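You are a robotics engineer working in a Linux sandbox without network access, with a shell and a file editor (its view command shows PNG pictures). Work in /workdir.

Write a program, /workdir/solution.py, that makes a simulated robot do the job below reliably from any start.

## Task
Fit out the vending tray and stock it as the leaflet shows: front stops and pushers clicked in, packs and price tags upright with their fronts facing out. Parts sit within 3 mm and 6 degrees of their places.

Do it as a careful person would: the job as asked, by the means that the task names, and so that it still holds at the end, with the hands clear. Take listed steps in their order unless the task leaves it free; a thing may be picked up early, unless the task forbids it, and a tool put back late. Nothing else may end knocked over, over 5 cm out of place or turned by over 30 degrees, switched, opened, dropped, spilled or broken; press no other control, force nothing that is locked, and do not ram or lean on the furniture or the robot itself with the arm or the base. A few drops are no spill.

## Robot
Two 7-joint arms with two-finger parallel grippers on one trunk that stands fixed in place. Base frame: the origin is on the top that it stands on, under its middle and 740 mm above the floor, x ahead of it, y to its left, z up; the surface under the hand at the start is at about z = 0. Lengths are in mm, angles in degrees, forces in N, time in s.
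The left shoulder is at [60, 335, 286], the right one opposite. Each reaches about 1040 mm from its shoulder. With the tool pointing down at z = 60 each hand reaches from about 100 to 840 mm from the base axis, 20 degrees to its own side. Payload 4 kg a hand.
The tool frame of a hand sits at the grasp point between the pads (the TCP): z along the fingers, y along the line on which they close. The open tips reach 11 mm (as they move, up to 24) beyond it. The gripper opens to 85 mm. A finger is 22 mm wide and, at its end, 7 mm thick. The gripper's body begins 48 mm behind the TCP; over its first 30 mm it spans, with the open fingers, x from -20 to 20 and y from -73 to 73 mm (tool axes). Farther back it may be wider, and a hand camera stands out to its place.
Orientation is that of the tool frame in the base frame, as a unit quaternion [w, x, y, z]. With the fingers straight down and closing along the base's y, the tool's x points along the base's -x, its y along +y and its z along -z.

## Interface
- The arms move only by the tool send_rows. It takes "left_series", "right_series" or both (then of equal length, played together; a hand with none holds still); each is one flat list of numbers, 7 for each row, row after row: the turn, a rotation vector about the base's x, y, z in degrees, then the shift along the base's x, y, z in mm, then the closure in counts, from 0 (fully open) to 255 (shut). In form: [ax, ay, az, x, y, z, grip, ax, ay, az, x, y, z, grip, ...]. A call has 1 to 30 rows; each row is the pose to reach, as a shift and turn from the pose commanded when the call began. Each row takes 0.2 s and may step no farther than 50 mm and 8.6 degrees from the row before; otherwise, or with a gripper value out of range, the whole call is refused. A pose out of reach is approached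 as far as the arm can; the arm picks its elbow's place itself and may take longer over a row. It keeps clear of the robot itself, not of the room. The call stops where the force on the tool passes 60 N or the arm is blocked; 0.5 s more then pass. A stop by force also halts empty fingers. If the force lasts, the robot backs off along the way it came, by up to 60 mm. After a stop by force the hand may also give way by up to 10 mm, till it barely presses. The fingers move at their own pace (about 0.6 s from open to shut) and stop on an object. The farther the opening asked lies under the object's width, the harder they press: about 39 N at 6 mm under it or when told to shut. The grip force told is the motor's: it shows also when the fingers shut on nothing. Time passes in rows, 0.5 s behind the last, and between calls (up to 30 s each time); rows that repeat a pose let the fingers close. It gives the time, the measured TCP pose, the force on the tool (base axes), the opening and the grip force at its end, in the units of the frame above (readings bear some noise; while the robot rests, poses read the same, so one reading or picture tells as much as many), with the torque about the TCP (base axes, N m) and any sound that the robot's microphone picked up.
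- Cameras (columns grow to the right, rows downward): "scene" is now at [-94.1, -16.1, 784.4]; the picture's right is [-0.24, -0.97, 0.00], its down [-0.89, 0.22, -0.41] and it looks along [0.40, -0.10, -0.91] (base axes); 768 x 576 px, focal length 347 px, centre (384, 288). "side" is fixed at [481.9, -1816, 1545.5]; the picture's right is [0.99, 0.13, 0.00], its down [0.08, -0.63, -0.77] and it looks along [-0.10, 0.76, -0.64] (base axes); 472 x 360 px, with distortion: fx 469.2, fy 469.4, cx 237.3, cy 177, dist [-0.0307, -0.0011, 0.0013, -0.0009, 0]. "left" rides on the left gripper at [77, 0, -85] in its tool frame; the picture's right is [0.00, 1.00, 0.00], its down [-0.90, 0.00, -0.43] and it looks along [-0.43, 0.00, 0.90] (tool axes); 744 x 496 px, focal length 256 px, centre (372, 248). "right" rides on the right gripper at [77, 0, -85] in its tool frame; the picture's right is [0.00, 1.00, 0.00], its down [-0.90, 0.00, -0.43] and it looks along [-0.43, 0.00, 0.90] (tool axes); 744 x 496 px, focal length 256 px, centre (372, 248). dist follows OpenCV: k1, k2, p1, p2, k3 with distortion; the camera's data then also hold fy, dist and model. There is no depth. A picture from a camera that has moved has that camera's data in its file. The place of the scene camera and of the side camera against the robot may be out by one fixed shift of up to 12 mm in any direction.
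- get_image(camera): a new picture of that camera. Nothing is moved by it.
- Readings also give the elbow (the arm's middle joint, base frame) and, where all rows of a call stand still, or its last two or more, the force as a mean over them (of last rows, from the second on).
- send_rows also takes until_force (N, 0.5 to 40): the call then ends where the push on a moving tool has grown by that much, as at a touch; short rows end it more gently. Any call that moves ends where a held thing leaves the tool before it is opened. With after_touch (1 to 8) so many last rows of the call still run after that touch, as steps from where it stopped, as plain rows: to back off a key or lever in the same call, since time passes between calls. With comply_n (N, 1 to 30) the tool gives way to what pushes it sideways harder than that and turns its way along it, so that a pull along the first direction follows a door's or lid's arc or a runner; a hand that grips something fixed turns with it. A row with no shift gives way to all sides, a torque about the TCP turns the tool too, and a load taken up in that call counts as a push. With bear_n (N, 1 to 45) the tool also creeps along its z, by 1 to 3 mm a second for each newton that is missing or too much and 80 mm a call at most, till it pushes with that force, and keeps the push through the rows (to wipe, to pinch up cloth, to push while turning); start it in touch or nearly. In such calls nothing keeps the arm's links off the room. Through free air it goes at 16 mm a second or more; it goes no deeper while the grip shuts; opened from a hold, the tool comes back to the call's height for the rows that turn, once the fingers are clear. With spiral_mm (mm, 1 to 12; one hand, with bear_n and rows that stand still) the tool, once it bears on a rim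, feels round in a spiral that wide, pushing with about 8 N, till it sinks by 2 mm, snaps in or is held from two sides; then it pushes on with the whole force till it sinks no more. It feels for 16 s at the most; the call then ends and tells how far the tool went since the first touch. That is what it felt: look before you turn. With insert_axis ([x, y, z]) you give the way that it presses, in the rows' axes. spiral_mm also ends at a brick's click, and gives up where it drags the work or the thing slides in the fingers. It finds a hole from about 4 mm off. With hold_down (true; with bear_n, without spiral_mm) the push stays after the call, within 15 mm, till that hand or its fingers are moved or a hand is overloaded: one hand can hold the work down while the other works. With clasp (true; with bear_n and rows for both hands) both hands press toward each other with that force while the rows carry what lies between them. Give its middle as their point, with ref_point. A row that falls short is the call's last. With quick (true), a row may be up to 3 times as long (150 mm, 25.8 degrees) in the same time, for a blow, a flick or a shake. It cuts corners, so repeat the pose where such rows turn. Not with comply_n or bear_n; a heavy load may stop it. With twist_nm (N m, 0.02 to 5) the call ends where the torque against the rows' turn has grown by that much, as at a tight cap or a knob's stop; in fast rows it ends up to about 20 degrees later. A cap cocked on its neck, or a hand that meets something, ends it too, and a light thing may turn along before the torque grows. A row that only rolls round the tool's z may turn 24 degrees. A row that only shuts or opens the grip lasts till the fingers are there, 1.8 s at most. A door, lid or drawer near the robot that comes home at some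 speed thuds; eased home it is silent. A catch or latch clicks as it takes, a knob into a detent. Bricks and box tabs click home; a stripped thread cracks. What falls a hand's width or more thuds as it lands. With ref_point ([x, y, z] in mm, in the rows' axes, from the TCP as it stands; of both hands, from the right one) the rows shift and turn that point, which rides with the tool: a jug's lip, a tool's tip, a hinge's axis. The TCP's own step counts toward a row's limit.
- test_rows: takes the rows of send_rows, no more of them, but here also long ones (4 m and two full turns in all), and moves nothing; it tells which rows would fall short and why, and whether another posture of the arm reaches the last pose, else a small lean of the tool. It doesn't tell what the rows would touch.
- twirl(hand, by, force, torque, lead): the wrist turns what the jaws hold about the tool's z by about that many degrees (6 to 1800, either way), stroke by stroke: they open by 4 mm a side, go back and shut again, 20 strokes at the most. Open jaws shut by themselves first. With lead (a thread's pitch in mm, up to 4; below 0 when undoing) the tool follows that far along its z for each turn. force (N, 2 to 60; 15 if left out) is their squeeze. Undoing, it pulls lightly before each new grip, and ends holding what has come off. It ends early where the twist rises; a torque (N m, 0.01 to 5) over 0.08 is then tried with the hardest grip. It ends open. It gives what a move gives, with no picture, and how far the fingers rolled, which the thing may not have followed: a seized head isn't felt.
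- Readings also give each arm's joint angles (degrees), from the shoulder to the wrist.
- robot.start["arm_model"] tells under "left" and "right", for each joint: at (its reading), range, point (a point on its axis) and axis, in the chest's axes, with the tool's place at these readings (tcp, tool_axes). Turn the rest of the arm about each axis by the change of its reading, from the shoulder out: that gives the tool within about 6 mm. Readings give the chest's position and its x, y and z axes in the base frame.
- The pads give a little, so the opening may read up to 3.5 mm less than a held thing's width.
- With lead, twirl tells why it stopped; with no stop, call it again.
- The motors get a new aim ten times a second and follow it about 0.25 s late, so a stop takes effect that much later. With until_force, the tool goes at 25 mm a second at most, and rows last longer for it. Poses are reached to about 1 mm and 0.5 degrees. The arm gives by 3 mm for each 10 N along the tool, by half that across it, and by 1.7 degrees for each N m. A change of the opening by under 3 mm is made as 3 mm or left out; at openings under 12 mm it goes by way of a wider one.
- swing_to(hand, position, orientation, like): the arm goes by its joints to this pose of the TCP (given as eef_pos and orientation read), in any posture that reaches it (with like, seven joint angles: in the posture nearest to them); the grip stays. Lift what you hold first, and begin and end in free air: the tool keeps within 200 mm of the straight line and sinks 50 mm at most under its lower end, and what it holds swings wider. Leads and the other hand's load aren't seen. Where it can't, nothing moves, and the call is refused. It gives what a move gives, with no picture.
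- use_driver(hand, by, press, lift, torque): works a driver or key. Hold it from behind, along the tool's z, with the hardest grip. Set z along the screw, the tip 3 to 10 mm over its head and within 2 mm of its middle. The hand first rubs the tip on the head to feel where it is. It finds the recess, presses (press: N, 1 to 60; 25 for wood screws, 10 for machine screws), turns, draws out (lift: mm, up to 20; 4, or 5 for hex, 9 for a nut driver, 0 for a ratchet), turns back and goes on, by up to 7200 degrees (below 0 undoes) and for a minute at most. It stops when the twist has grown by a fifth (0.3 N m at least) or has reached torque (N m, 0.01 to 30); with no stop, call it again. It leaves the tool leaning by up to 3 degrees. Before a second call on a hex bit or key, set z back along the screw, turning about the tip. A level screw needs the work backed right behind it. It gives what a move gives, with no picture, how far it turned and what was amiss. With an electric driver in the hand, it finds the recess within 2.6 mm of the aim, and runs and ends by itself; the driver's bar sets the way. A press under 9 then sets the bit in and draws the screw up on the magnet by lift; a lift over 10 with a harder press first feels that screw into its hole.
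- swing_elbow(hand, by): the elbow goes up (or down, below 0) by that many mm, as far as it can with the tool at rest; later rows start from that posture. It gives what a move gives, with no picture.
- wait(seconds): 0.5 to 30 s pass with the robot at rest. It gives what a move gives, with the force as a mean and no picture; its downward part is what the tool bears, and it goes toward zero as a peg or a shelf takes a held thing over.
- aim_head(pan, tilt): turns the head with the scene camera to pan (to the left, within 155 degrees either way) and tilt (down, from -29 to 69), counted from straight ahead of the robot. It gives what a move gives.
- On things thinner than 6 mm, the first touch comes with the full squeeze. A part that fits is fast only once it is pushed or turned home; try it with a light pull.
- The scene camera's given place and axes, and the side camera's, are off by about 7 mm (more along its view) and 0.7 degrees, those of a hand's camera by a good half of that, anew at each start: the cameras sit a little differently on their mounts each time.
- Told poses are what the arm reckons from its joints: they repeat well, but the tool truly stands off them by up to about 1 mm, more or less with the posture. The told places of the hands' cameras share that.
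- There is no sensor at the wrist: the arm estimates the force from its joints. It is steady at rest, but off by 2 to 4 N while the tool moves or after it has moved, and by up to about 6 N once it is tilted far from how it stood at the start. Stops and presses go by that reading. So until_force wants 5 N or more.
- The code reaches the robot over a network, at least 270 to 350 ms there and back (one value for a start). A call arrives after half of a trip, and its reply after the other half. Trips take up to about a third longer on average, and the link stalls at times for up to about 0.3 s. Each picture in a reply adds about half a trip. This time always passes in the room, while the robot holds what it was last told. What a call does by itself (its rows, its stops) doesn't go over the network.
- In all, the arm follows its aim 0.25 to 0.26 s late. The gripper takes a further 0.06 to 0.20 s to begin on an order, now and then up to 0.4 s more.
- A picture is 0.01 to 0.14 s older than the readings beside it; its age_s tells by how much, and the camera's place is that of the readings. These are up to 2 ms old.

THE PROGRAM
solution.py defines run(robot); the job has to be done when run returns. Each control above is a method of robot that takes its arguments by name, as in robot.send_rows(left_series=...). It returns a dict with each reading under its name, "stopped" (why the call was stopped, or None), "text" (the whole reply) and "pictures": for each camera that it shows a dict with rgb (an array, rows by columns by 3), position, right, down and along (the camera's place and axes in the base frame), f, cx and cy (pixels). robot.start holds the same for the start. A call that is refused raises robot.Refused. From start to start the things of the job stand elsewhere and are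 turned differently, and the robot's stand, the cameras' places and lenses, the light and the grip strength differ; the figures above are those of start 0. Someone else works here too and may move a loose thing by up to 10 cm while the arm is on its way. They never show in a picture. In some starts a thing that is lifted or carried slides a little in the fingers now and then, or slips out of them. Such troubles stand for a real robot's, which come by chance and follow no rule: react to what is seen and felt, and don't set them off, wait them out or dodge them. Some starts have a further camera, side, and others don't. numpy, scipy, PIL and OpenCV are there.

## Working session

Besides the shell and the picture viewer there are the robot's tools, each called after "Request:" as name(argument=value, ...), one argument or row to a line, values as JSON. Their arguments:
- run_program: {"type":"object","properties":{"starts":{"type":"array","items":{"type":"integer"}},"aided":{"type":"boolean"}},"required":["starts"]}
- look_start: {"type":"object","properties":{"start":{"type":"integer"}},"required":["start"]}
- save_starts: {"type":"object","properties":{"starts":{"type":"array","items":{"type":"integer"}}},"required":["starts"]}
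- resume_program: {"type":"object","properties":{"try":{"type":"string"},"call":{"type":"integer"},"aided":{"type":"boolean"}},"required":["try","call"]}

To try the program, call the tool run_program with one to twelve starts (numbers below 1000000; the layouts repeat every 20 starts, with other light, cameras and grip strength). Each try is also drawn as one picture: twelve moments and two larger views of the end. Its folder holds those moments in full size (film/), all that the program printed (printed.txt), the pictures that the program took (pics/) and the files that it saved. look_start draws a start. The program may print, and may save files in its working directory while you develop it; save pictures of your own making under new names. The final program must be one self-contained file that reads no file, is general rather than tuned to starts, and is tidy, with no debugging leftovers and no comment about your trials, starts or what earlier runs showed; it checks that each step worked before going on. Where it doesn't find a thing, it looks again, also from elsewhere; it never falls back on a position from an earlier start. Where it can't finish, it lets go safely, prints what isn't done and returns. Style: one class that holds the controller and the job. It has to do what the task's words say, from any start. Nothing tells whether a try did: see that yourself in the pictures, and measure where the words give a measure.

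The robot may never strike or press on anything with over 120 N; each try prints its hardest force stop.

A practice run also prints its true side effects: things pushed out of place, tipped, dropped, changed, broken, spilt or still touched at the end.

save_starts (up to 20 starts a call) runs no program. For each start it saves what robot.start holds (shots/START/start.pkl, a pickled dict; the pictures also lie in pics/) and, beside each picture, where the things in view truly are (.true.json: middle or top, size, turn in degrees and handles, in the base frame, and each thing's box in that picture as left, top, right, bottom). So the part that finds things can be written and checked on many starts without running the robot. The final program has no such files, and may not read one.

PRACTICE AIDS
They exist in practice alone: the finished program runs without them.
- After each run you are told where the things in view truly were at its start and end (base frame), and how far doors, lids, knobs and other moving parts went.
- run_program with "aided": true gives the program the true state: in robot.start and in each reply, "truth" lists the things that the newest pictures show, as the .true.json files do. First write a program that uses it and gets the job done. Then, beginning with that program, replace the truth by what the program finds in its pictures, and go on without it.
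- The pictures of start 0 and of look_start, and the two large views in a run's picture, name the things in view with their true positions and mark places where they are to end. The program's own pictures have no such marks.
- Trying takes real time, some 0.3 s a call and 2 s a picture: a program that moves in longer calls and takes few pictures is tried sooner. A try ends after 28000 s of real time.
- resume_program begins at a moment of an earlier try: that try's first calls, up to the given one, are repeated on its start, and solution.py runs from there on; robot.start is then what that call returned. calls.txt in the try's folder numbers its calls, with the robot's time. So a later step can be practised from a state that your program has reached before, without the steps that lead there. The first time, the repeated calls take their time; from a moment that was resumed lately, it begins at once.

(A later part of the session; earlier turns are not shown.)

```bash
cd /workdir; cat src/d_parts.py
```

```text
# ---------------------------------------------------------------- finding the parts

ON_TOP = np.array([20, 20, 0.3, 0.2, 0.2, 20])
LEANING = np.array([20, 20, 3, 8, 2, 20])
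AT_SEAT = np.array([2, 2, 0.3, 0.5, 0.5, 2])
ASKEW = np.array([6, 6, 6, 12, 12, 8])
SURE, LIKELY = 0.66, 0.52


def colour_map(view, colour):
    """How much each pixel has this colour, from 0 to 1; white means brighter than what lies round."""
    if colour not in view.maps:
        hue, saturation, _ = np.moveaxis(cv2.cvtColor(view.rgb, cv2.COLOR_RGB2HSV), -1, 0)
        if colour == "white":
            coarse = np.where(view.blind | (saturation > 0.3), 0.9, np.maximum(view.light, 0.9))[::12, ::12]
            span = int(np.clip(5500 / view.camera[2, 3], 9, 33))
            level = cv2.GaussianBlur(percentile_filter(coarse, 60, span).astype(np.float32), (0, 0), 2)
            level = cv2.resize(level, view.light.shape[::-1])
            step = np.clip(0.9 * (view.ceiling - level), 0.04, 0.32 * level)
            value = ramp((view.light - level) / step, 0.3, 1.0) * ramp(saturation, 0.32, 0.22)
        else:
            middle, width, least, most = HUES[colour]
            value = (ramp(np.abs(wrap(hue - middle)), 1.3 * width, 0.8 * width)
                     * ramp(saturation, least - 0.05, least + 0.05) * ramp(saturation, most + 0.05, most - 0.05)
                     * ramp(view.light, 0.08, 0.16))
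        view.maps[colour] = value.astype(np.float32)
    return view.maps[colour]


def outlines(part, pose):
    """Convex corner sets that cover the part, and those that show its colour."""
    whole = [apply(pose, piece.points) for piece in part.shape.pieces]
    if part.colour != "white":
        return whole, whole
    return whole, [apply(pose, face) for piece in part.shape.pieces
                   for face, plane in zip(piece.faces, piece.planes) if plane[:3] @ pose[2, :3] > 0.8]


def painted(size, outlines_2d):
    image = np.zeros(size, np.uint8)
    for outline in outlines_2d:
        fill(image, outline)
    return image


def part_mask(view, part):
    return painted(view.light.shape, [project(view, p) for p in outlines(part, part.pose)[0]])


def part_boxes(parts):
    return np.concatenate([NO_BOXES] + [placed(part.pose, part.shape.boxes) for part in parts])


def part_edges(view, part, pose, reach, boxes):
    """The part's edges that this view should show: points, pixels found, normals, and how clear."""
    local, pieces = part.shape.edges[:, :3], part.shape.pieces
    origin = apply(inverse(pose), view.camera[:3, 3])
    depth = np.linalg.norm(local - origin, axis=1)
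    points, tangents = apply(pose, local), part.shape.edges[:, 3:] @ pose[:3, :3].T
    pixels, normals, along = image_normals(view, points, tangents)
    beside = normals @ view.camera[:3, :2].T @ pose[:3, :3] * (0.7 * depth / view.focal)[:, None]
    rays = unit(np.concatenate([local - beside, local + beside, local]) - origin)
    far, faces = (np.array(np.split(values, 3)) for values in piece_hits(origin, rays, pieces))
    ups = np.where(np.isfinite(far[:2]), faces[:2] @ pose[2, :3], -2.0)
    keep = far[2] > depth - 0.7
    if part.colour == "white":
        keep &= ups.max(0) > 0.6
    keep[keep] = ~unseen(view, points[keep], pixels[keep], normals[keep], np.concatenate([view.screens, boxes]))
    normals = normals * np.where(ups[0] < ups[1], -1, 1)[:, None]
    broadside = np.linalg.norm(np.cross(tangents, unit(points - view.camera[:3, 3])), axis=1)[keep]
    pixels, normals, along, ups = pixels[keep], normals[keep], along[keep], ups[:, keep, None]
    offsets, rgb = profiles(view.rgb, pixels, normals, along, reach + 2)
    slope = np.gradient(np.sqrt(rgb), axis=1)
    light = slope.mean(2)
    if part.colour == "white":
        strength = np.where((ups.max(0) > 0.8) & (ups.min(0) < 0.6), -light, np.abs(light))
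    else:
        share = profiles(colour_map(view, part.colour), pixels, normals, along, reach + 2)[1]
        inner, outer = np.roll(share, 3, 1), np.roll(share, -3, 1)
        tint = np.linalg.norm(slope - light[..., None], axis=2)
        crease = np.abs(np.gradient(np.sqrt(np.ptp(rgb, axis=2)), axis=1)) * ramp(np.minimum(inner, outer), 0, 0.5)
        strength = np.where(ups.min(0) < -1, np.hypot(light, 2 * tint) * ramp(inner - outer, 0, 0.4),
                            crease if part.prints else np.abs(light) * ramp(np.maximum(inner, outer), 0.2, 0.6))
    offset, strength = strongest_edge(strength[:, 4:-4], offsets[4:-4], reach)
    worth = broadside * np.where((ups.min(0)[:, 0] < -1) | (ups.max(0)[:, 0] > 0.8), 1.0, 0.5)
    return local[keep], pixels + offset[:, None] * normals, normals, ramp(strength, 0.005, 0.016), worth


def fit_part(views, part, pose, spread, frame, boxes, reaches):
    """Fits the part's edges; spread says how far each of six moves may go, in the axes of frame.

    Each view may be a little off against the others. Gives the pose, the pose as each view has it,
    and the share of the edges that were met.
    """
    rest = inverse(frame) @ pose
    slack = [0.004 * np.linalg.norm(view.camera[:3, 3] - pose[:3, 3]) * (len(views) > 1) + 1e-3 for view in views]
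    stiffness = 4 / np.r_[spread, np.repeat(slack, 2)] ** 2
    move = np.zeros(len(stiffness))

    def poses(m):
        common = frame @ small_move(m) @ rest
        return [shift(*view.camera[:3, :2] @ own) @ common for view, own in zip(views, m[6:].reshape(-1, 2))]

    def errors(m):
        return np.concatenate([misfit(*entry) for entry in zip(views, poses(m), found)])

    for reach in reaches:
        found = [part_edges(view, part, own, reach, boxes) for view, own in zip(views, poses(move))]
        clear, worth = (np.concatenate([edges[k] for edges in found]) for k in (3, 4))
        error = errors(move)
        slopes = np.stack([errors(move + step) - error for step in 0.01 * np.eye(len(move))], 1) / 0.01
        for _ in range(4):
            weighed = slopes.T * clear * worth / (1 + (error / (0.3 * reach)) ** 2)
            step = np.linalg.solve(weighed @ slopes + np.diag(stiffness), weighed @ error + stiffness * move)
            move, error = move - step, error - slopes @ step
    met = np.sum(worth * clear * np.exp(-0.5 * (error / 0.8) ** 2)) / (worth.sum() + 4)
    return frame @ small_move(move) @ rest, poses(move), met


def heading(pose, shape):
    """Direction of the longest side that does not stand up."""
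    axis = pose[:2, np.argmax(shape.size * np.linalg.norm(pose[:2, :3], axis=0))]
    return np.degrees(np.arctan2(axis[1], axis[0]))


def printed(part, points, normals):
    """For surface points of a part: 0 in its own colour, 1 on a printed panel, 0.5 on lettering."""
    found = np.zeros(len(points))
    across, down = np.abs(2 * points[:, 1] / part.shape.size[1]), 1 - points[:, 2] / part.shape.size[2]
    faces = normals[:, 0] < -0.9, normals[:, 0] > 0.9, np.abs(normals[:, 1]) > 0.9
    for face, panels in zip(faces, part.prints):
        for kind, middle, wide, high in panels:
            u, v = across / wide, np.abs(down - middle) / high
            found[face & ((np.hypot(u, v) if kind == "oval" else np.maximum(u, v)) < 1)] = 1 - 0.5 * (kind == "text")
    return found


def support(view, part, pose, others, boxes):
    """How well the colour fills the part's outline and ends there, for each way round it may be."""
    nothing = Record(scores=np.zeros(len(part.shape.alike)), share=0.0, pixels=0)
    whole, lit = ([project(view, p) for p in sets] for sets in outlines(part, pose))
    low = np.floor(np.vstack(whole).min(0)).astype(int) - 7
    size = np.ceil(np.vstack(whole).max(0)).astype(int) + 8 - low
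    if size.max() > 1200 or not lit:
        return nothing
    body, inner = (painted(size[::-1], [p - low for p in sets]) for sets in (whole, lit))
    rim = cv2.dilate(body, np.ones((11, 11), np.uint8)) > cv2.dilate(body, np.ones((3, 3), np.uint8))
    rows, columns = np.nonzero(rim | (inner > 0))
    some = np.linspace(0, len(rows) - 1, min(len(rows), 2500)).astype(int)
    pixels, within = np.c_[columns, rows][some] + low, inner[rows, columns][some] > 0
    seen = in_frame(view, pixels, 0)
    pixels[~seen] = 0
    origin = view.camera[:3, 3]
    rays = unit(np.c_[(pixels - view.centre) / view.focal, np.ones(len(pixels))] @ view.camera[:3, :3].T)
    start = apply(inverse(pose), origin)
    depth, normals = piece_hits(start, rays @ pose[:3, :3], part.shape.pieces)
    met = np.isfinite(depth)
    depth[~met] = np.linalg.norm(start - part.shape.middle)
    seen &= box_hits(origin, rays, np.concatenate([grown(view.screens, 1), boxes])) > depth - 2
    for other in others:
        if np.linalg.norm(other.pose[:2, 3] - pose[:2, 3]) < 220:
            limit = np.where(within | (other.colour != part.colour), depth, np.inf)
            seen &= ~(piece_hits(apply(inverse(other.pose), origin), rays @ other.pose[:3, :3],
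                                 other.shape.pieces)[0] < limit)
    values, own = colour_map(view, part.colour)[pixels[:, 1], pixels[:, 0]], seen & within & met
    if own.sum() < 12:
        return nothing
    spill = values[seen & ~within].sum() / max(1, (seen & ~within).sum())
    points = start + depth[own, None] * (rays[own] @ pose[:3, :3])
    prints = np.array([printed(part, apply(flip, points), normals[own] @ flip[:3, :3].T) for flip in part.shape.alike])
    scores = np.where(prints == 0.5, 0.75, np.abs(values[own] - prints)).mean(1)
    return Record(scores=scores - spill, share=own.sum() / (within & met).sum(),
                  pixels=own.sum() * len(rows) / len(some))


def hole_marks(view, part, pose, boxes):
    """For each hole that this view should show: from -1 where there is none to 1 where it is plain."""
    eye, marks = view.camera[:3, 3], []
    origin = apply(inverse(pose), eye)
    for hole in part.shape.holes:
        ray, depth = unit(hole - origin)[None], np.linalg.norm(hole - origin)
        pixels = project(view, apply(pose, [hole, *hole + 4.5 * CIRCLE]))
        first = min(piece_hits(origin, ray, part.shape.pieces)[0][0], box_hits(eye, ray @ pose[:3, :3].T, boxes)[0])
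        if abs(ray[0, 2]) > 0.4 and first > depth - 0.7 and in_frame(view, pixels).all():
            light = read(view.light, pixels[None])[0]
            marks.append(2 * ramp(abs(np.log(light[0] / np.median(light[1:]))), 0.0, 0.35) - 1)
    return marks


def resting(part, pose, boxes):
    """The nearest pose in which the part rests level on the table or on a low top."""
    middle = apply(pose, part.shape.middle)
    tops = boxes[:, 2, 3] + boxes[:, 3, 2]
    under = (tops < PLATE + 1) & (box_distance(middle * (1, 1, 0) + Z, boxes) < 0)
    ups = [(rest @ flip)[2, :3] for rest in part.shape.rests for flip in part.shape.alike]
    up = max(ups, key=lambda up: up @ pose[2, :3])
    lean = Rotation.align_vectors([Z], [pose[:3, :3] @ up])[0].as_rotvec(degrees=True)
    level = shift(*middle) @ small_move(np.r_[0, 0, 0, lean]) @ shift(*-middle) @ pose
    return raised(level, tops[under].max(initial=0) - apply(level, part.shape.points)[:, 2].min())


def rate(views, part, pose, spread, others, boxes, reaches):
    """The part fitted from this pose on: its pose, merit, and lead over the other ways round."""
    frame = shift(*pose[:2, 3]) @ turn("z", heading(pose, part.shape))
    things = np.concatenate([boxes, part_boxes(others)])
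    pose, own, edges = fit_part(views, part, pose, spread, frame, things, reaches)
    seen = [support(view, part, there, others, boxes) for view, there in zip(views, own)]
    marks = [mark for view, there in zip(views, own)
             for mark in hole_marks(view, part, there, np.concatenate([view.screens, things]))]
    weights = np.array([np.sqrt(one.pixels) * one.share for one in seen]) + 1e-9
    scores, share = np.average([one.scores for one in seen], 0, weights), max(one.share for one in seen)
    scores += [0.02 * ((pose @ flip)[2, 2] - abs(pose[2, 2])) for flip in part.shape.alike]
    merit = (scores.max() + edges) / 2 + 0.1 * sum(marks) / max(len(marks), 2)
    return Record(pose=pose @ part.shape.alike[np.argmax(scores)], share=share, merit=merit * ramp(share, -0.1, 0.25),
                  lead=np.diff(np.sort(np.r_[-1, scores]))[-1] * weights.sum())


def best_views(views, part, pose, most=3):
    """The nearest of the views that have the place in sight."""
    points = apply(pose, (part.shape.points + part.shape.middle) / 2)

    def in_sight(view):
        lines = points - view.camera[:3, 3]
        free = box_hits(view.camera[:3, 3], unit(lines), view.screens) > np.linalg.norm(lines, axis=1)
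        return np.mean(free & in_frame(view, project(view, points), 0)) > 0.4

    return sorted(filter(in_sight, views), key=lambda view: np.linalg.norm(view.camera[:3, 3] - pose[:3, 3]))[:most]


def judge(views, part, poses, others, boxes):
    """The best fit from any of these poses: level unless the pictures clearly show a lean."""
    views = best_views(views, part, poses[0]) or views[:1]

    def level(pose):
        return rate(views, part, resting(part, pose, boxes), ON_TOP, others, boxes, (6, 3, 1.5))

    trials = [level(pose) for pose in poses]
    first, best = trials[0], max(trials, key=lambda trial: trial.merit + 0.03 * (trial is trials[0]))
    if best.merit < 0.3:
        return best
    if part.shape is DIVIDER:
        best = max([best] + [level(best.pose @ shift(x)) for x in (-12, -6, 6, 12)], key=lambda trial: trial.merit)
    starts = [best.pose]
    if first.merit > 0.3 and difference(part.shape, first.pose, best.pose)[1] > 15:
        starts.append(first.pose)
    leaning = [rate(views, part, pose, LEANING, others, boxes, (5, 4, 2.5, 1.5)) for pose in starts]
    for trial in leaning:
        trial.merit -= 0.07
    return max([best] + leaning, key=lambda trial: trial.merit)


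def seat_fit(views, part, seat, others, boxes):
    """The fit of a part that should be in this seat: square in it unless the pictures clearly differ."""
    square = rate(views, part, seat, AT_SEAT, others, boxes, (4, 2.5, 1.5))
    askew = rate(views, part, seat, ASKEW, others, boxes, (9, 6, 3, 1.5))
    return askew if askew.merit > square.merit + 0.1 else square


def matches(view, part, image, seed, turns):
    """Resting poses whose outlines match the colour round a place on the table, with their scores."""
    shape, eye, found = part.shape, view.camera[:3, 3], []
    step = 1.5 if shape.size.max() < 60 else 2.0
    for rest in shape.rests:
        height = apply(rest, shape.middle)[2] * (2 if part.colour == "white" else 1)
        scale = (eye[2] - height) / eye[2]
        trials = shift(*eye[:2] + (seed - eye[:2]) * scale) @ turn("z", turns) @ rest
        shadows = [[[(eye[:2] + (p[:, :2] - eye[:2]) * eye[2] / (eye[2] - p[:, 2:]) - seed)[:, ::-1] / step
                     for p in sets] for sets in outlines(part, pose)] for pose in trials]
        half = min(int(max(np.abs(np.vstack(whole)).max() for whole, _ in shadows)) + 5, 150)
        slack = int((0.2 * shape.size.max() + 8) / step)
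        patch = rectify(view, image, level_grid(seed, (half + slack + 0.5) * step, step, 0))
        for pose, sets in zip(trials, shadows):
            body, inner = (painted((2 * half + 1,) * 2, [p + half for p in s]) for s in sets)
            rim = cv2.dilate(body, np.ones((7, 7), np.uint8)) - body
            pattern = (inner / (inner.sum() + 1) - 0.8 * rim / (rim.sum() + 1)).astype(np.float32)
            over_seed = np.pad(cv2.dilate(inner, np.ones((7, 7), np.uint8)), slack)[
                half:half + 2 * slack + 1, half:half + 2 * slack + 1][::-1, ::-1]
            _, score, _, (column, row) = cv2.minMaxLoc(cv2.matchTemplate(patch, pattern, cv2.TM_CCORR) * over_seed)
            found.append((score, shift(*(np.array([row, column]) - slack) * step * scale) @ pose))
    return found


def guesses(view, part, boxes):
    """Places where this view may show a part of this kind: (score, pose), best first."""
    key = part.shape.name, part.colour
    if key in view.maps:
        return view.maps[key]
    image = colour_map(view, part.colour) * ~(view.blind | box_mask(view, boxes[boxes[:, 2, 3] > 60]))
    if part.prints:
        image = cv2.morphologyEx(image, cv2.MORPH_CLOSE, np.ones((9, 9), np.uint8))
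    grid = level_grid(back_project(view, view.centre - (0, 100), 0), min(view.camera[2, 3] + 60, 750), 3.0, 0)
    flat = (rectify(view, image, grid) * on_table(apply(inverse(view.bench), grid))).astype(np.float32)
    long = part.shape.size.max() > 150
    mass = cv2.GaussianBlur(flat, (0, 0), 1.5 if long else 3.0) - cv2.GaussianBlur(flat, (0, 0), 15)
    slope = sum(k * s for k, s in zip((1, 1j), np.gradient(cv2.GaussianBlur(flat, (0, 0), 1.0)))) ** 2
    found = []
    for _ in range(40 if long else 8):
        _, most, _, (column, row) = cv2.minMaxLoc(mass)
        if most < 0.12:
            break
        turns, spent = np.arange(0.0, 180.0 if len(part.shape.alike) > 1 else 360.0, 12), ((12, 12), 0.0)
        if long:
            across = np.angle(slope[max(row - 9, 0):row + 10, max(column - 9, 0):column + 10].sum(), True) / 2
            turns, spent = across + np.array([87.5, 90, 92.5, 270]), ((18, 5), -float(across))
        cv2.ellipse(mass, (column, row), *spent, 0, 360, 0, -1)
        found += sorted(matches(view, part, image, grid[row, column, :2], turns), key=lambda entry: -entry[0])[:30]
    kept = view.maps[key] = []
    for score, pose in sorted(found, key=lambda entry: -entry[0]):
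        if score > 0.25 and not any(
                gap < 12 and angle < 30
                for gap, angle in (difference(part.shape, pose, other) for _, other in kept)):
            kept.append((score, pose))
    return kept


def difference(shape, a, b):
    """Distance and angle between two poses of a shape, whatever its symmetry."""
    cosine = max(np.sum(a[:3, :3] * (b @ flip)[:3, :3]) - 1 for flip in shape.alike) / 2
    return np.linalg.norm(apply(a - b, shape.middle)), np.degrees(np.arccos(np.clip(cosine, -1, 1)))


def sought(views, part, others, boxes, hints=(), tries=8):
    """Searches the views for a part of this kind that the other parts do not account for."""
    taken = np.concatenate([grown(part_boxes(others), 3), grown(boxes[boxes[:, 2, 3] > 60], 5)])
    twins = grown(part_boxes([other for other in others if other.colour == part.colour]), 4)
    left = [(9.0, apply(pose, part.shape.middle), pose) for pose in hints]
    for view in views:
        for score, pose in guesses(view, part, boxes):
            middle = apply(pose, part.shape.middle)
            sight = middle + (0, 0, (middle[2] - 2) * (part.colour == "white")) - view.camera[:3, 3]
            if np.isinf(box_hits(view.camera[:3, 3], unit(sight[None]), twins)):
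                left.append((score - np.linalg.norm(sight) / 2500, middle, pose))
    left = [(middle, pose) for _, middle, pose in sorted(left, key=lambda entry: -entry[0])
            if box_distance(middle, taken).min(initial=1) > 0]
    best, tries = Record(merit=0.0), tries + len(hints)
    while left and tries and best.merit < SURE:
        near = [np.linalg.norm(middle - left[0][0]) < 15 for middle, _ in left]
        poses = []
        for (_, pose), close in zip(left, near):
            if close and len(poses) < 6 and all(difference(part.shape, pose, p)[1] > 15 for p in poses):
                poses.append(pose)
        left, tries = [entry for entry, close in zip(left, near) if not close], tries - 1
        found = judge(views, part, poses, others, boxes)
        if found.merit > best.merit and clearance(placed(found.pose, grown(part.shape.boxes, -1.9)),
                                                  part_boxes(others)) > -1:
            best = found
    return best


def on_table(points):
    return (np.abs(points[..., 0] - 30) < 425) & (np.abs(points[..., 1]) < 650)


def find_leaflet(view, bench):
    """Best match of the leaflet's three rows of three drawings: (score, pose of its foot)."""
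    step, best = 4.0, (-1.0, None)
    u, w = np.meshgrid(np.arange(-300.0, 301.0, step), np.arange(0.0, 298.0, step))
    column, row = np.abs((u + 66.5) % 133 - 66.5), np.abs((w - 6.5) % 87 - 43.5)
    drawn = 0.6 * ((column < 45) & (row < 25) & (w < 265)) + 0.4 * ((column < 52) & (row < 33) & (w < 90) & (u < 66))
    pattern = cv2.GaussianBlur(np.where(np.abs(u) < 210, 1 - drawn, 0.65).astype(np.float32), (0, 0), 1.5)
    u, w = np.meshgrid(np.arange(-500.0, 501.0, step), w[:, 0])
    light = cv2.GaussianBlur(view.light, (0, 0), 1.2)
    for x, yaw in itertools.product(np.arange(130.0, 330.0, 6.0), np.arange(-20.0, 21.0, 2.0)):
        foot = bench @ shift(x) @ turn("z", yaw)
        plane = rectify(view, light, apply(foot @ turn("y", 30), np.stack([0 * u, u, w], -1)))
        _, score, _, (place, _) = cv2.minMaxLoc(cv2.matchTemplate(plane, pattern, cv2.TM_CCOEFF_NORMED))
        if score > best[0]:
            best = score, foot @ shift(y=u[0, place] + 300)
    return best
```

```bash
cd /workdir; cat src/e_plan.py
```

```text
# ---------------------------------------------------------------- grasps and routes

def grasps_of(shape, *pinches):
    """Tool poses in the part's frame. A pinch gives the closing axis, the span that it closes on,
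    the areas where the pads may bear, how deep they go, and the step from one grasp to the next."""
    rows = []
    for axis, span, areas, depths, step in pinches:
        closing, (u, v), width = np.eye(3)[axis], np.delete(np.eye(3), axis, 0), span[1] - span[0]
        cloud = np.array([a * u + b * v for us, vs in areas for a in np.arange(us[0] + 0.5, us[1])
                          for b in np.arange(vs[0] + 0.5, vs[1])]) + np.mean(span) * closing
        for angle in np.radians(np.arange(0, 360, 15)):
            approach = np.cos(angle) * u + np.sin(angle) * v
            across = np.cross(closing, approach)
            along, side = cloud @ approach, cloud @ across
            count = int(np.ptp(side) / 2 / step)
            for offset, depth in itertools.product(side.mean() + step * np.arange(-count, count + 1), depths):
                band = np.abs(side - offset) < 11
                tip = along[band].min() - 0.5 + depth
                met = band & (along < tip)
                for way in (1, -1) if met.sum() >= 48 else ():
                    pose = shift(*np.mean(span) * closing + offset * across + (tip - tip_reach(width)) * approach)
                    pose[:3, :3] = np.c_[way * across, way * closing, approach]
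                    rows.append((pose, width, met.sum(), cloud[met].mean(0), depth))
    pose, width, area, contact, depth = map(np.array, zip(*rows))
    free = hand_clearance(pose, width + 1.5, shape.boxes) > 0.3
    return Record(pose=pose[free], width=width[free], area=area[free], contact=contact[free], depth=depth[free])


def hand_clearance(tools, gaps, boxes, enough=10.0):
    """Clearance of the hand at each of these poses and openings."""
    found = np.zeros(len(tools))
    for gap in np.unique(gaps):
        found[gaps == gap] = clearance(placed(tools[gaps == gap], gripper_boxes(gap)), boxes, enough)
    return found


def pack_grasps(shape):
    x, y, z = ((-size / 2, size / 2) for size in shape.size)
    z = (0, shape.size[2])
    return grasps_of(shape, (1, y, [(x, z)], (23, 16), 7), (0, x, [(y, z)], (23,), 9))


DIVIDER.grasps = grasps_of(DIVIDER, (1, (-2, 2), [((-69.5, 69.5), (0, 40))], (18,), 6),
                           (2, (0, 40), [((-75, 75), (-2, 2))], (3.6,), 3))
STOP.grasps = grasps_of(STOP, (0, (4, 7), [((-25, 25), (6, 30))], (13,), 4),
                        (1, (-25, 25), [((-7, 7), (0, 6)), ((4, 7), (6, 30))], (9, 11.5, 16), 4))
PUSHER.grasps = grasps_of(PUSHER, (0, (-12.5, -8.5), [((-20, 20), (6, 50))], (15,), 4),
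                          (1, (-20, 20), [((-12, 12), (0, 6)), ((-12.5, -8.5), (6, 50))], (14, 22), 5))
TAG.grasps = grasps_of(TAG, (0, (-2, 2), [((-21, 21), (0, 32))], (13,), 4),
                       (1, (-21, 21), [((-2, 2), (0, 32))], (3.6,), 4),
                       (2, (0, 32), [((-2, 2), (-21, 21))], (3.6,), 4))
SMALL_PACK.grasps, LARGE_PACK.grasps = pack_grasps(SMALL_PACK), pack_grasps(LARGE_PACK)


def arm_boxes(hand, elbow, wrist):
    return np.array([limb(SHOULDERS[hand], elbow, 48), limb(elbow, wrist, 45)])


def lean_of(tools):
    return np.degrees(np.arccos(np.clip(-tools[..., 2, 2], -1, 1)))


def reach_cost(hand, tools):
    """How awkward each tool pose is for this arm; infinite where it is out of reach.

    A straight wrist and an upper arm that leans back are shunned, as the arm may turn over there."""
    joints, elbow, wrist = arm_postures(SHOULDERS[hand], SIDE[hand], tools[..., None, :, :], SWIVELS)
    cost = np.where(elbow[..., 2] > 200, strain(joints, SWIVELS), np.inf).min(-1)
    outward, upper_arm = (wrist - SHOULDERS[hand])[..., 0, :2], (elbow - SHOULDERS[hand])[..., 0, :2]
    forward = np.degrees(np.arcsin(np.sum(upper_arm * unit(outward), -1) / UPPER_ARM))
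    from_mast = np.linalg.norm(wrist[..., 0, :2] - (-40, 0), axis=-1)
    usable = ((np.linalg.norm(outward, axis=-1) > 150) & (forward > -2) & (from_mast > 150)
              & (np.abs(joints[..., 0, 6]) < 168))
    cost += ramp(from_mast, 230, 150) + 2 * ramp(joints[..., 5].min(-1), 24, 8) + 3 * ramp(forward, 16, -2) ** 2
    return np.where(usable, cost, np.inf)


def tightness(gaps, least, ample):
    """Cost of a clearance: none where it is ample, infinite below the least."""
    return np.where(gaps > least, 2.5 * ramp(gaps, ample, least) ** 2, np.inf)


def grasp_costs(hand, part, pose, boxes, rise, extras):
    """Cost of each of the part's grasps with the part at this pose and the hand going up or down over it,
    shut or open, and the opening to use."""
    grasps = part.shape.grasps
    tools = pose @ grasps.pose
    cost, opening = np.full(len(tools), np.inf), grasps.width + extras[0]
    low = boxes[:, 2, 3] + boxes[:, 3, 2] < PLATE + 1
    ledges, own = boxes[low & (boxes[:, 2, 3] > 0)], placed(pose, part.shape.boxes)

    def room(gaps):
        return np.min([hand_clearance(raised(tools[which], height), gaps, boxes[~low])
                       for height in (0, 18, 36, rise)], 0)

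    which = np.nonzero(lean_of(tools) < 62)[0]
    base = (reach_cost(hand, tools[which]) + reach_cost(hand, raised(tools[which], rise))) / 2
    fine = np.isfinite(base)
    fine[fine] = hand_clearance(tools[which[fine]], grasps.width[which[fine]], boxes[low]) > 0.1
    which, base = which[fine], base[fine] + (lean_of(tools[which[fine]]) / 45) ** 2
    shut = room(grasps.width[which])
    for k, extra in enumerate(extras):
        gaps = np.minimum(grasps.width[which] + extra, 85)
        trial = base + 0.4 * k + tightness(np.minimum(shut, room(gaps)), 0.8, 6)
        trial += tightness(hand_clearance(tools[which], gaps, ledges), 0.1, 3)
        trial[hand_clearance(tools[which], gaps, own) < 1] = np.inf
        better = trial < cost[which]
        cost[which[better]], opening[which[better]] = trial[better], gaps[better]
    return cost, opening


def hold_costs(part):
    """How poorly each grasp holds the part."""
    grasps = part.shape.grasps
    lever = np.linalg.norm(np.cross(grasps.contact - part.shape.middle, grasps.pose[:, :3, 1]), axis=1)
    return 1.5 * ramp(grasps.area, 300, 40) + 0.5 * lever / part.shape.size.max()


def seating_costs(part):
    """How poorly each grasp serves to set the part in its place while the hand camera watches it."""
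    grasps = part.shape.grasps
    along = np.argmax(part.shape.size[:2])
    cost = (grasps.contact[:, along] / (0.15 * part.shape.size[along])) ** 2 + (lean_of(grasps.pose) / 25) ** 2
    if part.shape is DIVIDER:
        cost[np.abs(81.5 - grasps.contact[:, 0] * np.sign(grasps.pose[:, 0, 0]) - 72) > 22] = np.inf
    thin = np.abs(grasps.pose[:, 1 - along, 1]) > 0.9
    if part.shape in PACKS:
        return cost + 4.0 * thin + (grasps.contact[:, 0] / 3) ** 2 + (lean_of(grasps.pose) / 15) ** 2
    return cost + 4.0 * ~thin


def hands_apart(first, first_width, seconds, second_widths):
    """Least gap between two hands on one part, as the second comes open and the first leaves open."""
    shut, loose = placed(first, gripper_boxes(first_width)), gripper_boxes(min(first_width + 12, 85))
    leaving = np.concatenate([placed(first @ shift(z=-back), loose) for back in (0, 25, 50)])
    coming = [hand_clearance(seconds @ shift(z=-back), np.minimum(second_widths + 16, 85), shut, 15.0)
              for back in (0, 25, 50)]
    return np.min(coming + [hand_clearance(seconds, second_widths, leaving, 15.0)], 0)


def meeting_place(giver, first, second, spots, boxes):
    """Where to hold a part out so that both hands reach their grasps of it: (cost, its pose)."""
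    down = unit(first[:3, 2] + second[:3, 2] + 1e-3 * first[:3, 0])
    across = -SIDE[giver] * unit(first[:3, 2] - second[:3, 2] + 1e-3 * first[:3, 0])
    level = np.eye(4)
    level[:3, :3] = Rotation.align_vectors([-Z, Y], [down, across])[0].as_matrix()
    level = level @ shift(*-(first[:3, 3] + second[:3, 3]) / 2)
    turns = np.array(list(itertools.product((0, -25, 25, -50, 50), (0, -20, 20), (0, -25, 25))))
    poses = np.concatenate([shift(*spot) @ turn("z", turns[:, 0]) @ turn("x", turns[:, 1])
                            @ turn("y", turns[:, 2]) @ level for spot in spots])
    cost = np.repeat(0.15 * np.arange(len(spots)), len(turns))
    for hand, grasp in ((giver, first), (OTHER[giver], second)):
        for back in (0, 60):
            cost += 0.5 * reach_cost(hand, poses @ grasp @ shift(z=-back))
        cost += (lean_of(poses @ grasp) / 90) ** 2
    for k in np.argsort(cost)[:12]:
        hands = placed(poses[k] @ np.array([first, second]), gripper_boxes(60))
        if np.isfinite(cost[k]) and clearance(hands, boxes).min() > 25:
            return cost[k], poses[k]
    return np.inf, None


def sweep(hand, start, goal, roll, bulge):
    """Tool poses from start to goal, with the wrist going straight (bulge 0) or round the shoulder (1),
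    and the last joint, now at roll, turning evenly."""
    shoulder, share = SHOULDERS[hand], np.linspace(0, 1, 33)[:, None]
    a, b = (pose[:3, 3] - HAND_LENGTH * pose[:3, 2] - shoulder for pose in (start, goal))
    wrist = a + share * (b - a)
    arc = np.exp(np.log(a[0] + 1j * a[1]) * (1 - share) + np.log(b[0] + 1j * b[1]) * share)
    wrist[:, :2] += bulge * (np.c_[arc.real, arc.imag] - wrist[:, :2])
    tilt = Rotation.align_vectors([goal[:3, 2]], [start[:3, 2]])[0].as_rotvec()
    poses = np.tile(np.eye(4), (len(share), 1, 1))
    poses[:, :3, :3] = Rotation.from_rotvec(share * tilt).as_matrix() @ start[:3, :3]
    poses[:, :3, 3] = shoulder + wrist + HAND_LENGTH * poses[:, :3, 2]
    rolls = arm_postures(shoulder, SIDE[hand], np.concatenate([poses, [goal]]), SWIVELS[0])[0][:, 6]
    along = np.unwrap(rolls[:-1], period=360)
    along += 360 * np.round((roll - along[0]) / 360)
    return poses @ turn("z", SIDE[hand] * (along[0] + share[:, 0] * (rolls[-1] - along[0]) - along))


def routes(hand, start, goal, roll, load, boxes, lowest):
    """Rows for low ways from start to goal, up, across and down, on which hand and load stay clear, best first.
    Only the boxes that are close at either end may be passed closely."""
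    ends = np.array([clearance(placed(np.array([start, goal]), load), box[None], 6.0) for box in boxes])
    if ends[:, 1].min() < -1:
        return
    boxes, ways = grown(boxes, ends.min(1, keepdims=True) - 6), []
    for bulge in (0, 0.4, 0.7, 1):
        across, best = sweep(hand, start, goal, roll, bulge), (np.inf, [])
        for level in np.unique(np.maximum((0, 40, 65, 95, 130, 180, 280), lowest)):
            if level / 100 > best[0]:
                break
            poses = across.copy()
            poses[:, 2, 3] += np.maximum(level - corners(placed(poses, load))[..., 2].min((1, 2)), 0)
            legs = [start, poses[0]], poses, [poses[-1], goal]
            upright = [between(*leg, share) for leg in legs[::2] for share in np.linspace(0, 1, 6)]
            awkward = reach_cost(hand, poses[2:-2])
            cost = (level / 100 + tightness(clearance(placed(poses, load), boxes).min(), 4.5, 20)
                    + 0.2 * np.minimum(awkward, 5).max() + 0.7 * np.isinf(awkward).sum())
            if cost < best[0] and clearance(placed(np.array(upright), load), boxes).min() > 4.5:
                best = cost, legs
        ways += [best] if best[1] else []
    for _, legs in sorted(ways, key=lambda way: way[0]):
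        rows = []
        for leg in legs:
            if max(apart(leg[0], leg[-1])) > 0.5:
                rows += rows[-1:] + in_steps(leg, 42.0, 8.0)
        yield rows


def in_steps(poses, length, angle):
    """A path resampled so that no step is longer or turns more than this."""
    effort = np.cumsum([0] + [max(np.divide(apart(a, b), (length, angle))) + 1e-6
                              for a, b in zip(poses, poses[1:])])
    marks = np.interp(np.linspace(0, effort[-1], int(effort[-1]) + 2)[1:], effort, np.arange(len(poses)))
    return [between(poses[k], poses[k + 1], mark - k)
            for mark, k in zip(marks, np.minimum(marks.astype(int), len(poses) - 2))]
```

```bash
cd /workdir; sed -n 1,370p src/f_job.py
```

```text
# ---------------------------------------------------------------- the job

HOVER, CRUISE = 55.0, 120.0
SLIDE = 9.0  # how far a part may have slid in the fingers and still be set in its place
HAVENS = {hand: [pointing_down(x, y * side, z, yaw * side) for x, y, z, yaw in (
    (-20, 765, 300, 190), (450, 600, 300, 125), (480, 430, 330, 105), (430, 200, 340, 70))]
    for hand, side in SIDE.items()}
PARKED_ARMS = {
    hand: grown(arm_boxes(hand, *arm_postures(SHOULDERS[hand], side, HAVENS[hand][0], SWIVELS[0])[1:]), 8)
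    for hand, side in SIDE.items()}
ANYHOW = {hand: (0.0, None) for hand in SIDE}  # seating costs for a part that is only to be moved
HOLDER_SLOTS = [HOLDER @ shift(0, y, 4) for y in (-75, 0, 75)]
SPIRAL = np.array([radius * np.exp(2j * np.pi * radius) for radius in 0.62 * np.sqrt(np.arange(48))])


def leaflet_steps():
    """The leaflet's steps in order: for each place its part, its spot on the plate, the height that
    the part clears above and just before its seat, and whether it clicks in."""
    def place(shape, colour, x, y, clear, entry, clicks=False):
        return Record(shape=shape, colour=colour, pose=shift(x, y, PLATE), clear=clear, entry=entry,
                      clicks=clicks, part=None, name=f"{colour} {shape.name} at x {x:.0f}, y {y:.0f}")

    return ([place(DIVIDER, "white", -8.2, y, 28, 18) for y in (-100, -40, 40, 100)]
            + [place(STOP, "blue", -71.7, y, 48, 18, True) for y in LANES.values()]
            + [place(PUSHER, "orange", 5.7, y, 48, 12, True) for y in LANES.values()]
            + [place(TAG, colour, -100.4, y, 30, 18) for colour, y in LANES.items()]
            + [place(SMALL_PACK, colour, x, LANES[colour], clear, clear - 4)
               for colour in ("purple", "teal") for x, clear in ((-21.9, 58), (-49.4, 82))]
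            + [place(LARGE_PACK, "red", -35.6, 0, 82, 54)])


def new_part(shape, colour):
    prints = () if colour not in LANES else (TAG_FRONT,) if shape is TAG else (
        PACK_FRONTS[colour], PACK_BACK, PACK_SIDES)
    return Record(shape=shape, colour=colour, prints=prints, pose=None, last=None, lead=0.0,
                  hand=None, grip=None, place=None, set_aside=False)


def vacate(part):
    if part.place:
        part.place.part, part.place = None, None


def unread(part):
    return bool(part.prints) and part.lead < 4


def by_distance(parts, pose):
    return sorted(parts, key=lambda part: apart(part.pose, pose)[0])


class Stocker:
    """Controls the two arms and works through the leaflet. A step that goes wrong raises RuntimeError."""

    def __init__(self, robot):
        self.robot, self.state = robot, robot.start
        self.aims = {hand: self.tool(hand) for hand in SIDE}
        self.gaps = {hand: 85.0 for hand in SIDE}
        self.mounts, self.shunned, self.wound = {}, [], set()
        self.snapped = self.upset = False
        self.tray = self.bench = self.leaflet = None
        self.places = leaflet_steps()
        self.parts = sorted((new_part(place.shape, place.colour) for place in self.places),
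                            key=lambda part: (not part.prints, -part.shape.size.prod()))

    # ------------------------------------------------------------ what is where

    def tool(self, hand):
        pose = shift(*self.state[hand + "_eef_pos"])
        pose[:3, :3] = Rotation.from_quat(np.roll(self.state[hand + "_orientation"], -1)).as_matrix()
        return pose

    def held(self, hand):
        return next((part for part in self.parts if part.hand == hand), None)

    def standing(self, but=None):
        """The parts that are known to be somewhere out of the hands."""
        return [part for part in self.parts if part is not but and part.pose is not None and not part.hand]

    def missing(self):
        return [part for part in self.parts if part.pose is None and not part.hand]

    def fixtures(self):
        known = [(self.tray, TRAY_BOXES), (self.bench, BENCH_BOXES), (self.leaflet, LEAFLET_BOXES)]
        return np.concatenate([NO_BOXES] + [placed(pose, boxes) for pose, boxes in known if pose is not None])

    def load(self, hand):
        """The hand and what it holds, in the tool frame."""
        part = self.held(hand)
        return np.concatenate([gripper_boxes(self.state[hand + "_finger_gap"]),
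                               placed(part.grip, part.shape.boxes) if part else NO_BOXES])

    def arm(self, hand):
        return arm_boxes(hand, self.state[hand + "_elbow"], apply(self.tool(hand), -HAND_LENGTH * Z))

    def obstacles(self, but=None, hand=None):
        """Everything that a hand must keep off: given the hand, the other arm too."""
        boxes = [[TABLE], BODY_BOXES, self.fixtures(), part_boxes(self.standing(but))]
        if hand:
            boxes += [self.arm(OTHER[hand]), placed(self.tool(OTHER[hand]), self.load(OTHER[hand]))]
        return np.concatenate(boxes)

    # ------------------------------------------------------------ moving

    def series(self, hand, poses):
        """Tool poses as rows from the pose last commanded."""
        aim = self.aims[hand]
        grip = int(np.clip(round(255 * (1 - self.gaps[hand] / 85.3)), 0, 255))
        return {hand + "_series": [float(value) for pose in poses
                                   for value in (*turn_between(aim, pose), *(pose - aim)[:3, 3], grip)]}

    def reaches(self, hand, poses):
        """Asks the robot whether the arm can follow these poses."""
        some = poses[::-1][::1 + (len(poses) - 1) // 30][::-1]
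        return f"{hand} hand would fall short" not in self.robot.test_rows(**self.series(hand, some))["text"]

    def send(self, hand, poses, **options):
        """Plays tool poses; tells whether the call was stopped."""
        self.state = self.robot.send_rows(**self.series(hand, poses), **options)
        self.aims[hand] = self.tool(hand) if self.state["stopped"] else poses[-1]
        self.snapped |= "snap" in self.state["text"]
        for holder, part in zip(SIDE, map(self.held, SIDE)):
            if part and (self.state[holder + "_finger_gap"] < max(part.width - 6, 0.8)
                         or self.state[holder + "_finger_force"] < 3):
                part.hand, part.pose, part.last = None, None, self.tool(holder)[:3, 3]
                raise RuntimeError(f"the {part.shape.name} left the hand")
        return bool(self.state["stopped"])

    def follow(self, hand, rows):
        """Moves through free air and checks that the hand arrives; if not, it backs off the way it came."""
        start = self.tool(hand)
        for first in range(0, len(rows), 30):
            if self.send(hand, rows[first:first + 30]):
                raise RuntimeError(f"the {hand} hand was stopped: {self.state['stopped']}")
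            here = self.tool(hand)
            gap, angle = apart(here, self.aims[hand])
            self.aims[hand] = between(self.aims[hand], here, 1.0 if gap > 2 or angle > 1.5 else 0.25)
            if gap > 8 or angle > 4:
                reached = np.argmin([np.dot(apart(here, row), (1, 5)) for row in rows[:first + 30]])
                self.send(hand, in_steps([here, *[start, *rows[:reached]][:-4:-1]], 42.0, 8.0))
                self.shunned.append((hand, rows[-1]))
                self.wound.add(hand)
                raise RuntimeError(f"the {hand} hand fell short of its pose")

    def glide(self, hand, goal):
        self.follow(hand, in_steps([self.aims[hand], goal], 15.0, 8.0))

    def travel(self, hand, goal, gap=None, low=False):
        """Takes the hand to a pose by a clear route: above all the parts, or low among the known ones."""
        near, joints = max(apart(self.tool(hand), goal)) < 10, self.state[hand + "_joint angles"]
        if hand in self.wound or not near and min(joints[1], joints[5]) < 0:
            self.unwind(hand)
            near = max(apart(self.tool(hand), goal)) < 10
        load, boxes = self.load(hand), self.obstacles(hand=hand)
        if gap is not None and gap != self.gaps[hand]:
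            load = np.concatenate([load, gripper_boxes(gap)])
            if not near and clearance(placed(self.tool(hand), load), boxes) < 6:
                self.glide(hand, raised(self.tool(hand), 60))
            self.gaps[hand] = gap
        if near:
            return self.glide(hand, goal)
        for rows in routes(hand, self.tool(hand), goal, self.state[hand + "_joint angles"][6], load, boxes,
                           0 if low and not self.missing() else CRUISE):
            if self.reaches(hand, rows):
                return self.follow(hand, rows)
        self.shunned.append((hand, goal))
        self.wound.add(hand)
        raise RuntimeError(f"no clear way for the {hand} hand")

    def feel(self, hand, goal, force, length=3.0):
        """Moves straight toward a pose until the hand meets something; tells whether it did."""
        steps = in_steps([self.aims[hand], goal], length, 3.0)
        return any(self.send(hand, steps[first:first + 30], until_force=force)
                   for first in range(0, len(steps), 30))

    def set_gap(self, hand, gap):
        self.gaps[hand] = gap
        self.send(hand, [self.aims[hand]] * 2)
        return self.state[hand + "_finger_gap"]

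    def park(self, hand):
        """Takes a hand out of the other's way."""
        if apart(self.tool(hand), HAVENS[hand][0])[0] > 20:
            self.travel(hand, HAVENS[hand][0])

    def unwind(self, hand):
        """Swings an arm that has turned over, or met a joint's end, back into its usual posture."""
        self.wound.discard(hand)
        here = self.tool(hand)
        self.feel(hand, raised(here, max(280 - here[2, 3], 0)), 15, 6.0)
        for goal in HAVENS[hand] if self.tool(hand)[2, 3] > 200 else ():
            with contextlib.suppress(self.robot.Refused):
                self.state = self.robot.swing_to(
                    hand=hand, position=goal[:3, 3].tolist(),
                    orientation=np.roll(Rotation.from_matrix(goal[:3, :3]).as_quat(), 1).tolist(),
                    like=arm_postures(SHOULDERS[hand], SIDE[hand], goal, SWIVELS[0])[0].tolist())
                break
        self.aims[hand] = self.tool(hand)

    # ------------------------------------------------------------ looking

    def look(self, camera):
        view = make_view(self.robot.get_image(camera=camera)["pictures"][camera])
        view.hand, view.camera, view.bench = camera, view.told @ self.mounts.get(camera, np.eye(4)), self.bench
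        hands = {hand: placed(self.tool(hand), gripper_boxes(self.state[hand + "_finger_gap"])) for hand in SIDE}
        own = hands.pop(camera, NO_BOXES)[:-3]
        view.screens = np.concatenate([own, *hands.values(), BODY_BOXES, *map(self.arm, SIDE)])
        view.blind = box_mask(view, grown(own, 3))
        return view

    def find_tray(self):
        """The tray's rough pose, from the head."""
        for pan, tilt in ((0, 62), (-25, 55), (25, 55), (0, 45)):
            self.state = self.robot.aim_head(pan=pan, tilt=tilt)
            view = self.look("scene")
            score, pose = match_tray(view, (350, 0), 300, range(-30, 31, 3), 3.0)
            if score > 0.4:
                return view, fit_lines(view, STRIPES, pose, np.array([5, 5, 0.1, 0.1, 0.1, 2]), reaches=(3, 2))[0]
        raise RuntimeError("the tray is not to be seen")

    def survey(self):
        """Finds the tray, sets the cameras right by it, and finds the leaflet and all the parts."""
        for hand in SIDE:
            self.park(hand)
        scene, self.tray = self.find_tray()
        self.leaflet = find_leaflet(scene, self.tray)[1]
        x, y = self.tray[:2, 3]
        over_tray, beside = [scene], []
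        for hand, side in SIDE.items():
            used = []
            for height, slant in ((380, 0.1), (230, 0.15), (155, 0.3), (230, 0.25)):
                over_tray += self.view_of((x, y), height, used, slant, [hand])
            for there in (x + 100, x - 100):
                beside += self.view_of((there, y + side * 280), 360, [])
        sightings, yaw = [], heading(self.tray, DIVIDER)
        for view in over_tray:
            pose = match_tray(view, (x, y), 30, [yaw], 1.5)[1]
            _, edges, count = fit_lines(view, STRIPES, pose, np.array([5, 5, 8, 1, 1, 2]), reaches=(6, 4, 2))
            sightings += [(view, edges)] * (count > 40)
        if any(sum(view.hand == hand for view, _ in sightings) < 2 for hand in SIDE):
            raise RuntimeError("the hand cameras do not show the tray")
        self.tray, self.mounts = calibrate(sightings, self.tray)
        for view in over_tray + beside:
            view.camera, view.bench = view.told @ self.mounts.get(view.hand, np.eye(4)), self.tray
        self.bench = fit_lines(over_tray[1], FRAME, self.tray, np.array([2, 2, 0.1, 0.1, 0.1, 2]))[0]
        self.leaflet = find_leaflet(scene, self.bench)[1]
        self.account(over_tray + beside)

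    def note(self, part, found):
        """Takes over a fit; which way round a print is stays as it was unless the fit shows it better."""
        pose = found.pose
        known = part.pose is not None and difference(part.shape, pose, part.pose)[1] < 30
        if known and (not part.prints or found.lead < min(part.lead, 6)):
            pose = min((pose @ flip for flip in part.shape.alike), key=lambda way: apart(way, part.pose)[1])
        part.pose, part.lead = pose, max(found.lead, part.lead if known else 0)
        part.last = pose[:3, 3]

    def seek(self, views, part, hints):
        """Finds a part in these views, or marks it as missing."""
        found = sought(views, part, self.standing(part), self.fixtures(), hints)
        if found.merit > LIKELY:
            self.note(part, found)
        else:
            part.pose = None

    def account(self, views):
        for part in self.missing():
            self.seek(views, part, [self.bench @ slot for slot in HOLDER_SLOTS] if part.shape is TAG else [])

    def refresh(self, view, focus=None):
        """Checks the loose parts in view against the picture; those near the focus are measured anew."""
        for part in sorted(self.standing(), key=lambda part: part is not focus):
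            if part is focus:
                middle = shift(*apply(part.pose, part.shape.middle))
                self.seek([view], part, [part.pose, middle @ turn("z", 180) @ inverse(middle) @ part.pose])
            elif not part.place and best_views([view], part, part.pose):
                away = np.linalg.norm(part.pose[:2, 3] - view.camera[:2, 3])
                if away < 0.9 * view.camera[2, 3] + 40:
                    found = judge([view], part, [part.pose], self.standing(part), self.fixtures())
                    if found.share > 0.6 and found.merit < 0.3:
                        part.pose = None
                    elif found.share > 0.8 and found.merit > SURE and view.camera[2, 3] < 260:
                        self.note(part, found)
        self.account([view])

    def view_of(self, spot, height, used, slant=0.15, hands=tuple(SIDE)):
        """Looks down on a spot from a side that is not among the directions used before."""
        options = np.array(list(itertools.product(np.arange(-150.0, 181.0, 30.0), {height, min(height, 290)},
                                                  {slant, max(slant, 0.3), 0.5})))
        tools = np.array([pointing_down(*spot[:2], z, yaw) @ shift(back * z - 77, 0, 85) for yaw, z, back in options])
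        yaws = options[:, 0]
        boxes = np.concatenate([self.obstacles(), *PARKED_ARMS.values()])
        cost = tightness(hand_clearance(tools, np.full(len(yaws), 85.0), boxes, 30.0), 10, 30)
        cost += (options - (0, height, slant)) @ (0, -0.015, 2) + sum(2.0 * (np.abs(wrap(yaws - yaw)) < 70) for yaw in used)
        costs = {hand: cost + reach_cost(hand, tools) + self.shunning(hand, tools)
                 + np.linalg.norm(self.tool(hand)[:2, 3] - spot[:2]) / 400
                 - 0.1 * tools[:, :3, 0] @ self.tool(hand)[:3, 0] for hand in hands}
        hand = min(costs, key=lambda hand: costs[hand].min())
        if np.isinf(costs[hand].min()):
            return []
        used.append(yaws[costs[hand].argmin()])
        self.park(OTHER[hand])
        self.travel(hand, tools[costs[hand].argmin()], 85.0)
        return [self.look(hand)]

    def search(self):
        """Looks for the missing parts: where they were last, then from the head, then all over the table."""
        x, y = self.tray[:2, 3]
        spots = [(part.last, height) for height in (300, 330) for part in self.missing() if part.last is not None]
        spots += [None] + [(np.array([there, y + dy]), 400) for dy in (0, 260, -260, 480, -480)
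                           for there in (170, x + 130)]
        views, used = [], []
        for spot in spots:
            if not self.missing():
                return
            if spot is None:
                for hand in SIDE:
                    self.park(hand)
            seen = self.view_of(*spot, used) if spot else [self.look("scene")]
            for view in seen:
                self.refresh(view)
            views += seen
            used = used[-1:]
            self.account(views)

    def read_print(self, part):
        """Looks at a printed part's faces until it is sure which one is the front."""
        facing = np.degrees(np.arctan2(part.pose[1, 0], part.pose[0, 0]))
        used = [facing + 90, facing - 90]
        for _ in range(3):
            if part.pose is not None and unread(part):
                for view in self.view_of(part.last, 250, used, 0.45):
                    self.refresh(view, part)

    def track_tray(self, view):
        """Measures the tray anew in a close view, as it has some play in its frame."""
        held = [placed(self.tool(hand), self.load(hand)[len(gripper_boxes(0)):]) for hand in SIDE]
        boxes = np.concatenate([part_boxes(self.standing()), self.fixtures(), *held])
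        pose, _, count = fit_lines(view, STRIPES, self.tray, np.array([2, 2, 0.01, 0.01, 0.01, 0.4]), boxes, (5, 3, 2))
        if count >= 12:
            self.tray = shift(*pose[:2, 3]) @ turn("z", heading(pose, DIVIDER))
            for place in self.places:
                if place.part:
                    place.part.pose = self.tray @ place.pose

    def fault(self, views, part, place):
        """What these views show to be wrong with a part in its place, if anything."""
        seat = self.tray @ place.pose
        found = seat_fit(views, part, seat, self.standing(part), self.fixtures())
        gap, angle = difference(part.shape, found.pose, seat)
        if found.share < 0.3:
            return None
        if found.merit < 0.45:
            return "is not in its place"
        if gap > 2.2 or angle > 4.5:
            return f"is off by {gap:.1f} mm and {angle:.1f} degrees"
        if part.prints and found.lead > 6 and apart(found.pose, seat)[1] > 90:
            return "faces the wrong way"
        return None

    # ------------------------------------------------------------ planning

    def shunning(self, hand, tools):
        """Extra cost for tool poses like those that have gone wrong."""
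        return sum(3.0 * akin(tools, pose, 30, 16) for who, pose in self.shunned if who == hand)

    def costs_at(self, hand, part, pose, rise, extras):
        boxes = np.concatenate([self.obstacles(part), PARKED_ARMS[OTHER[hand]]])
```

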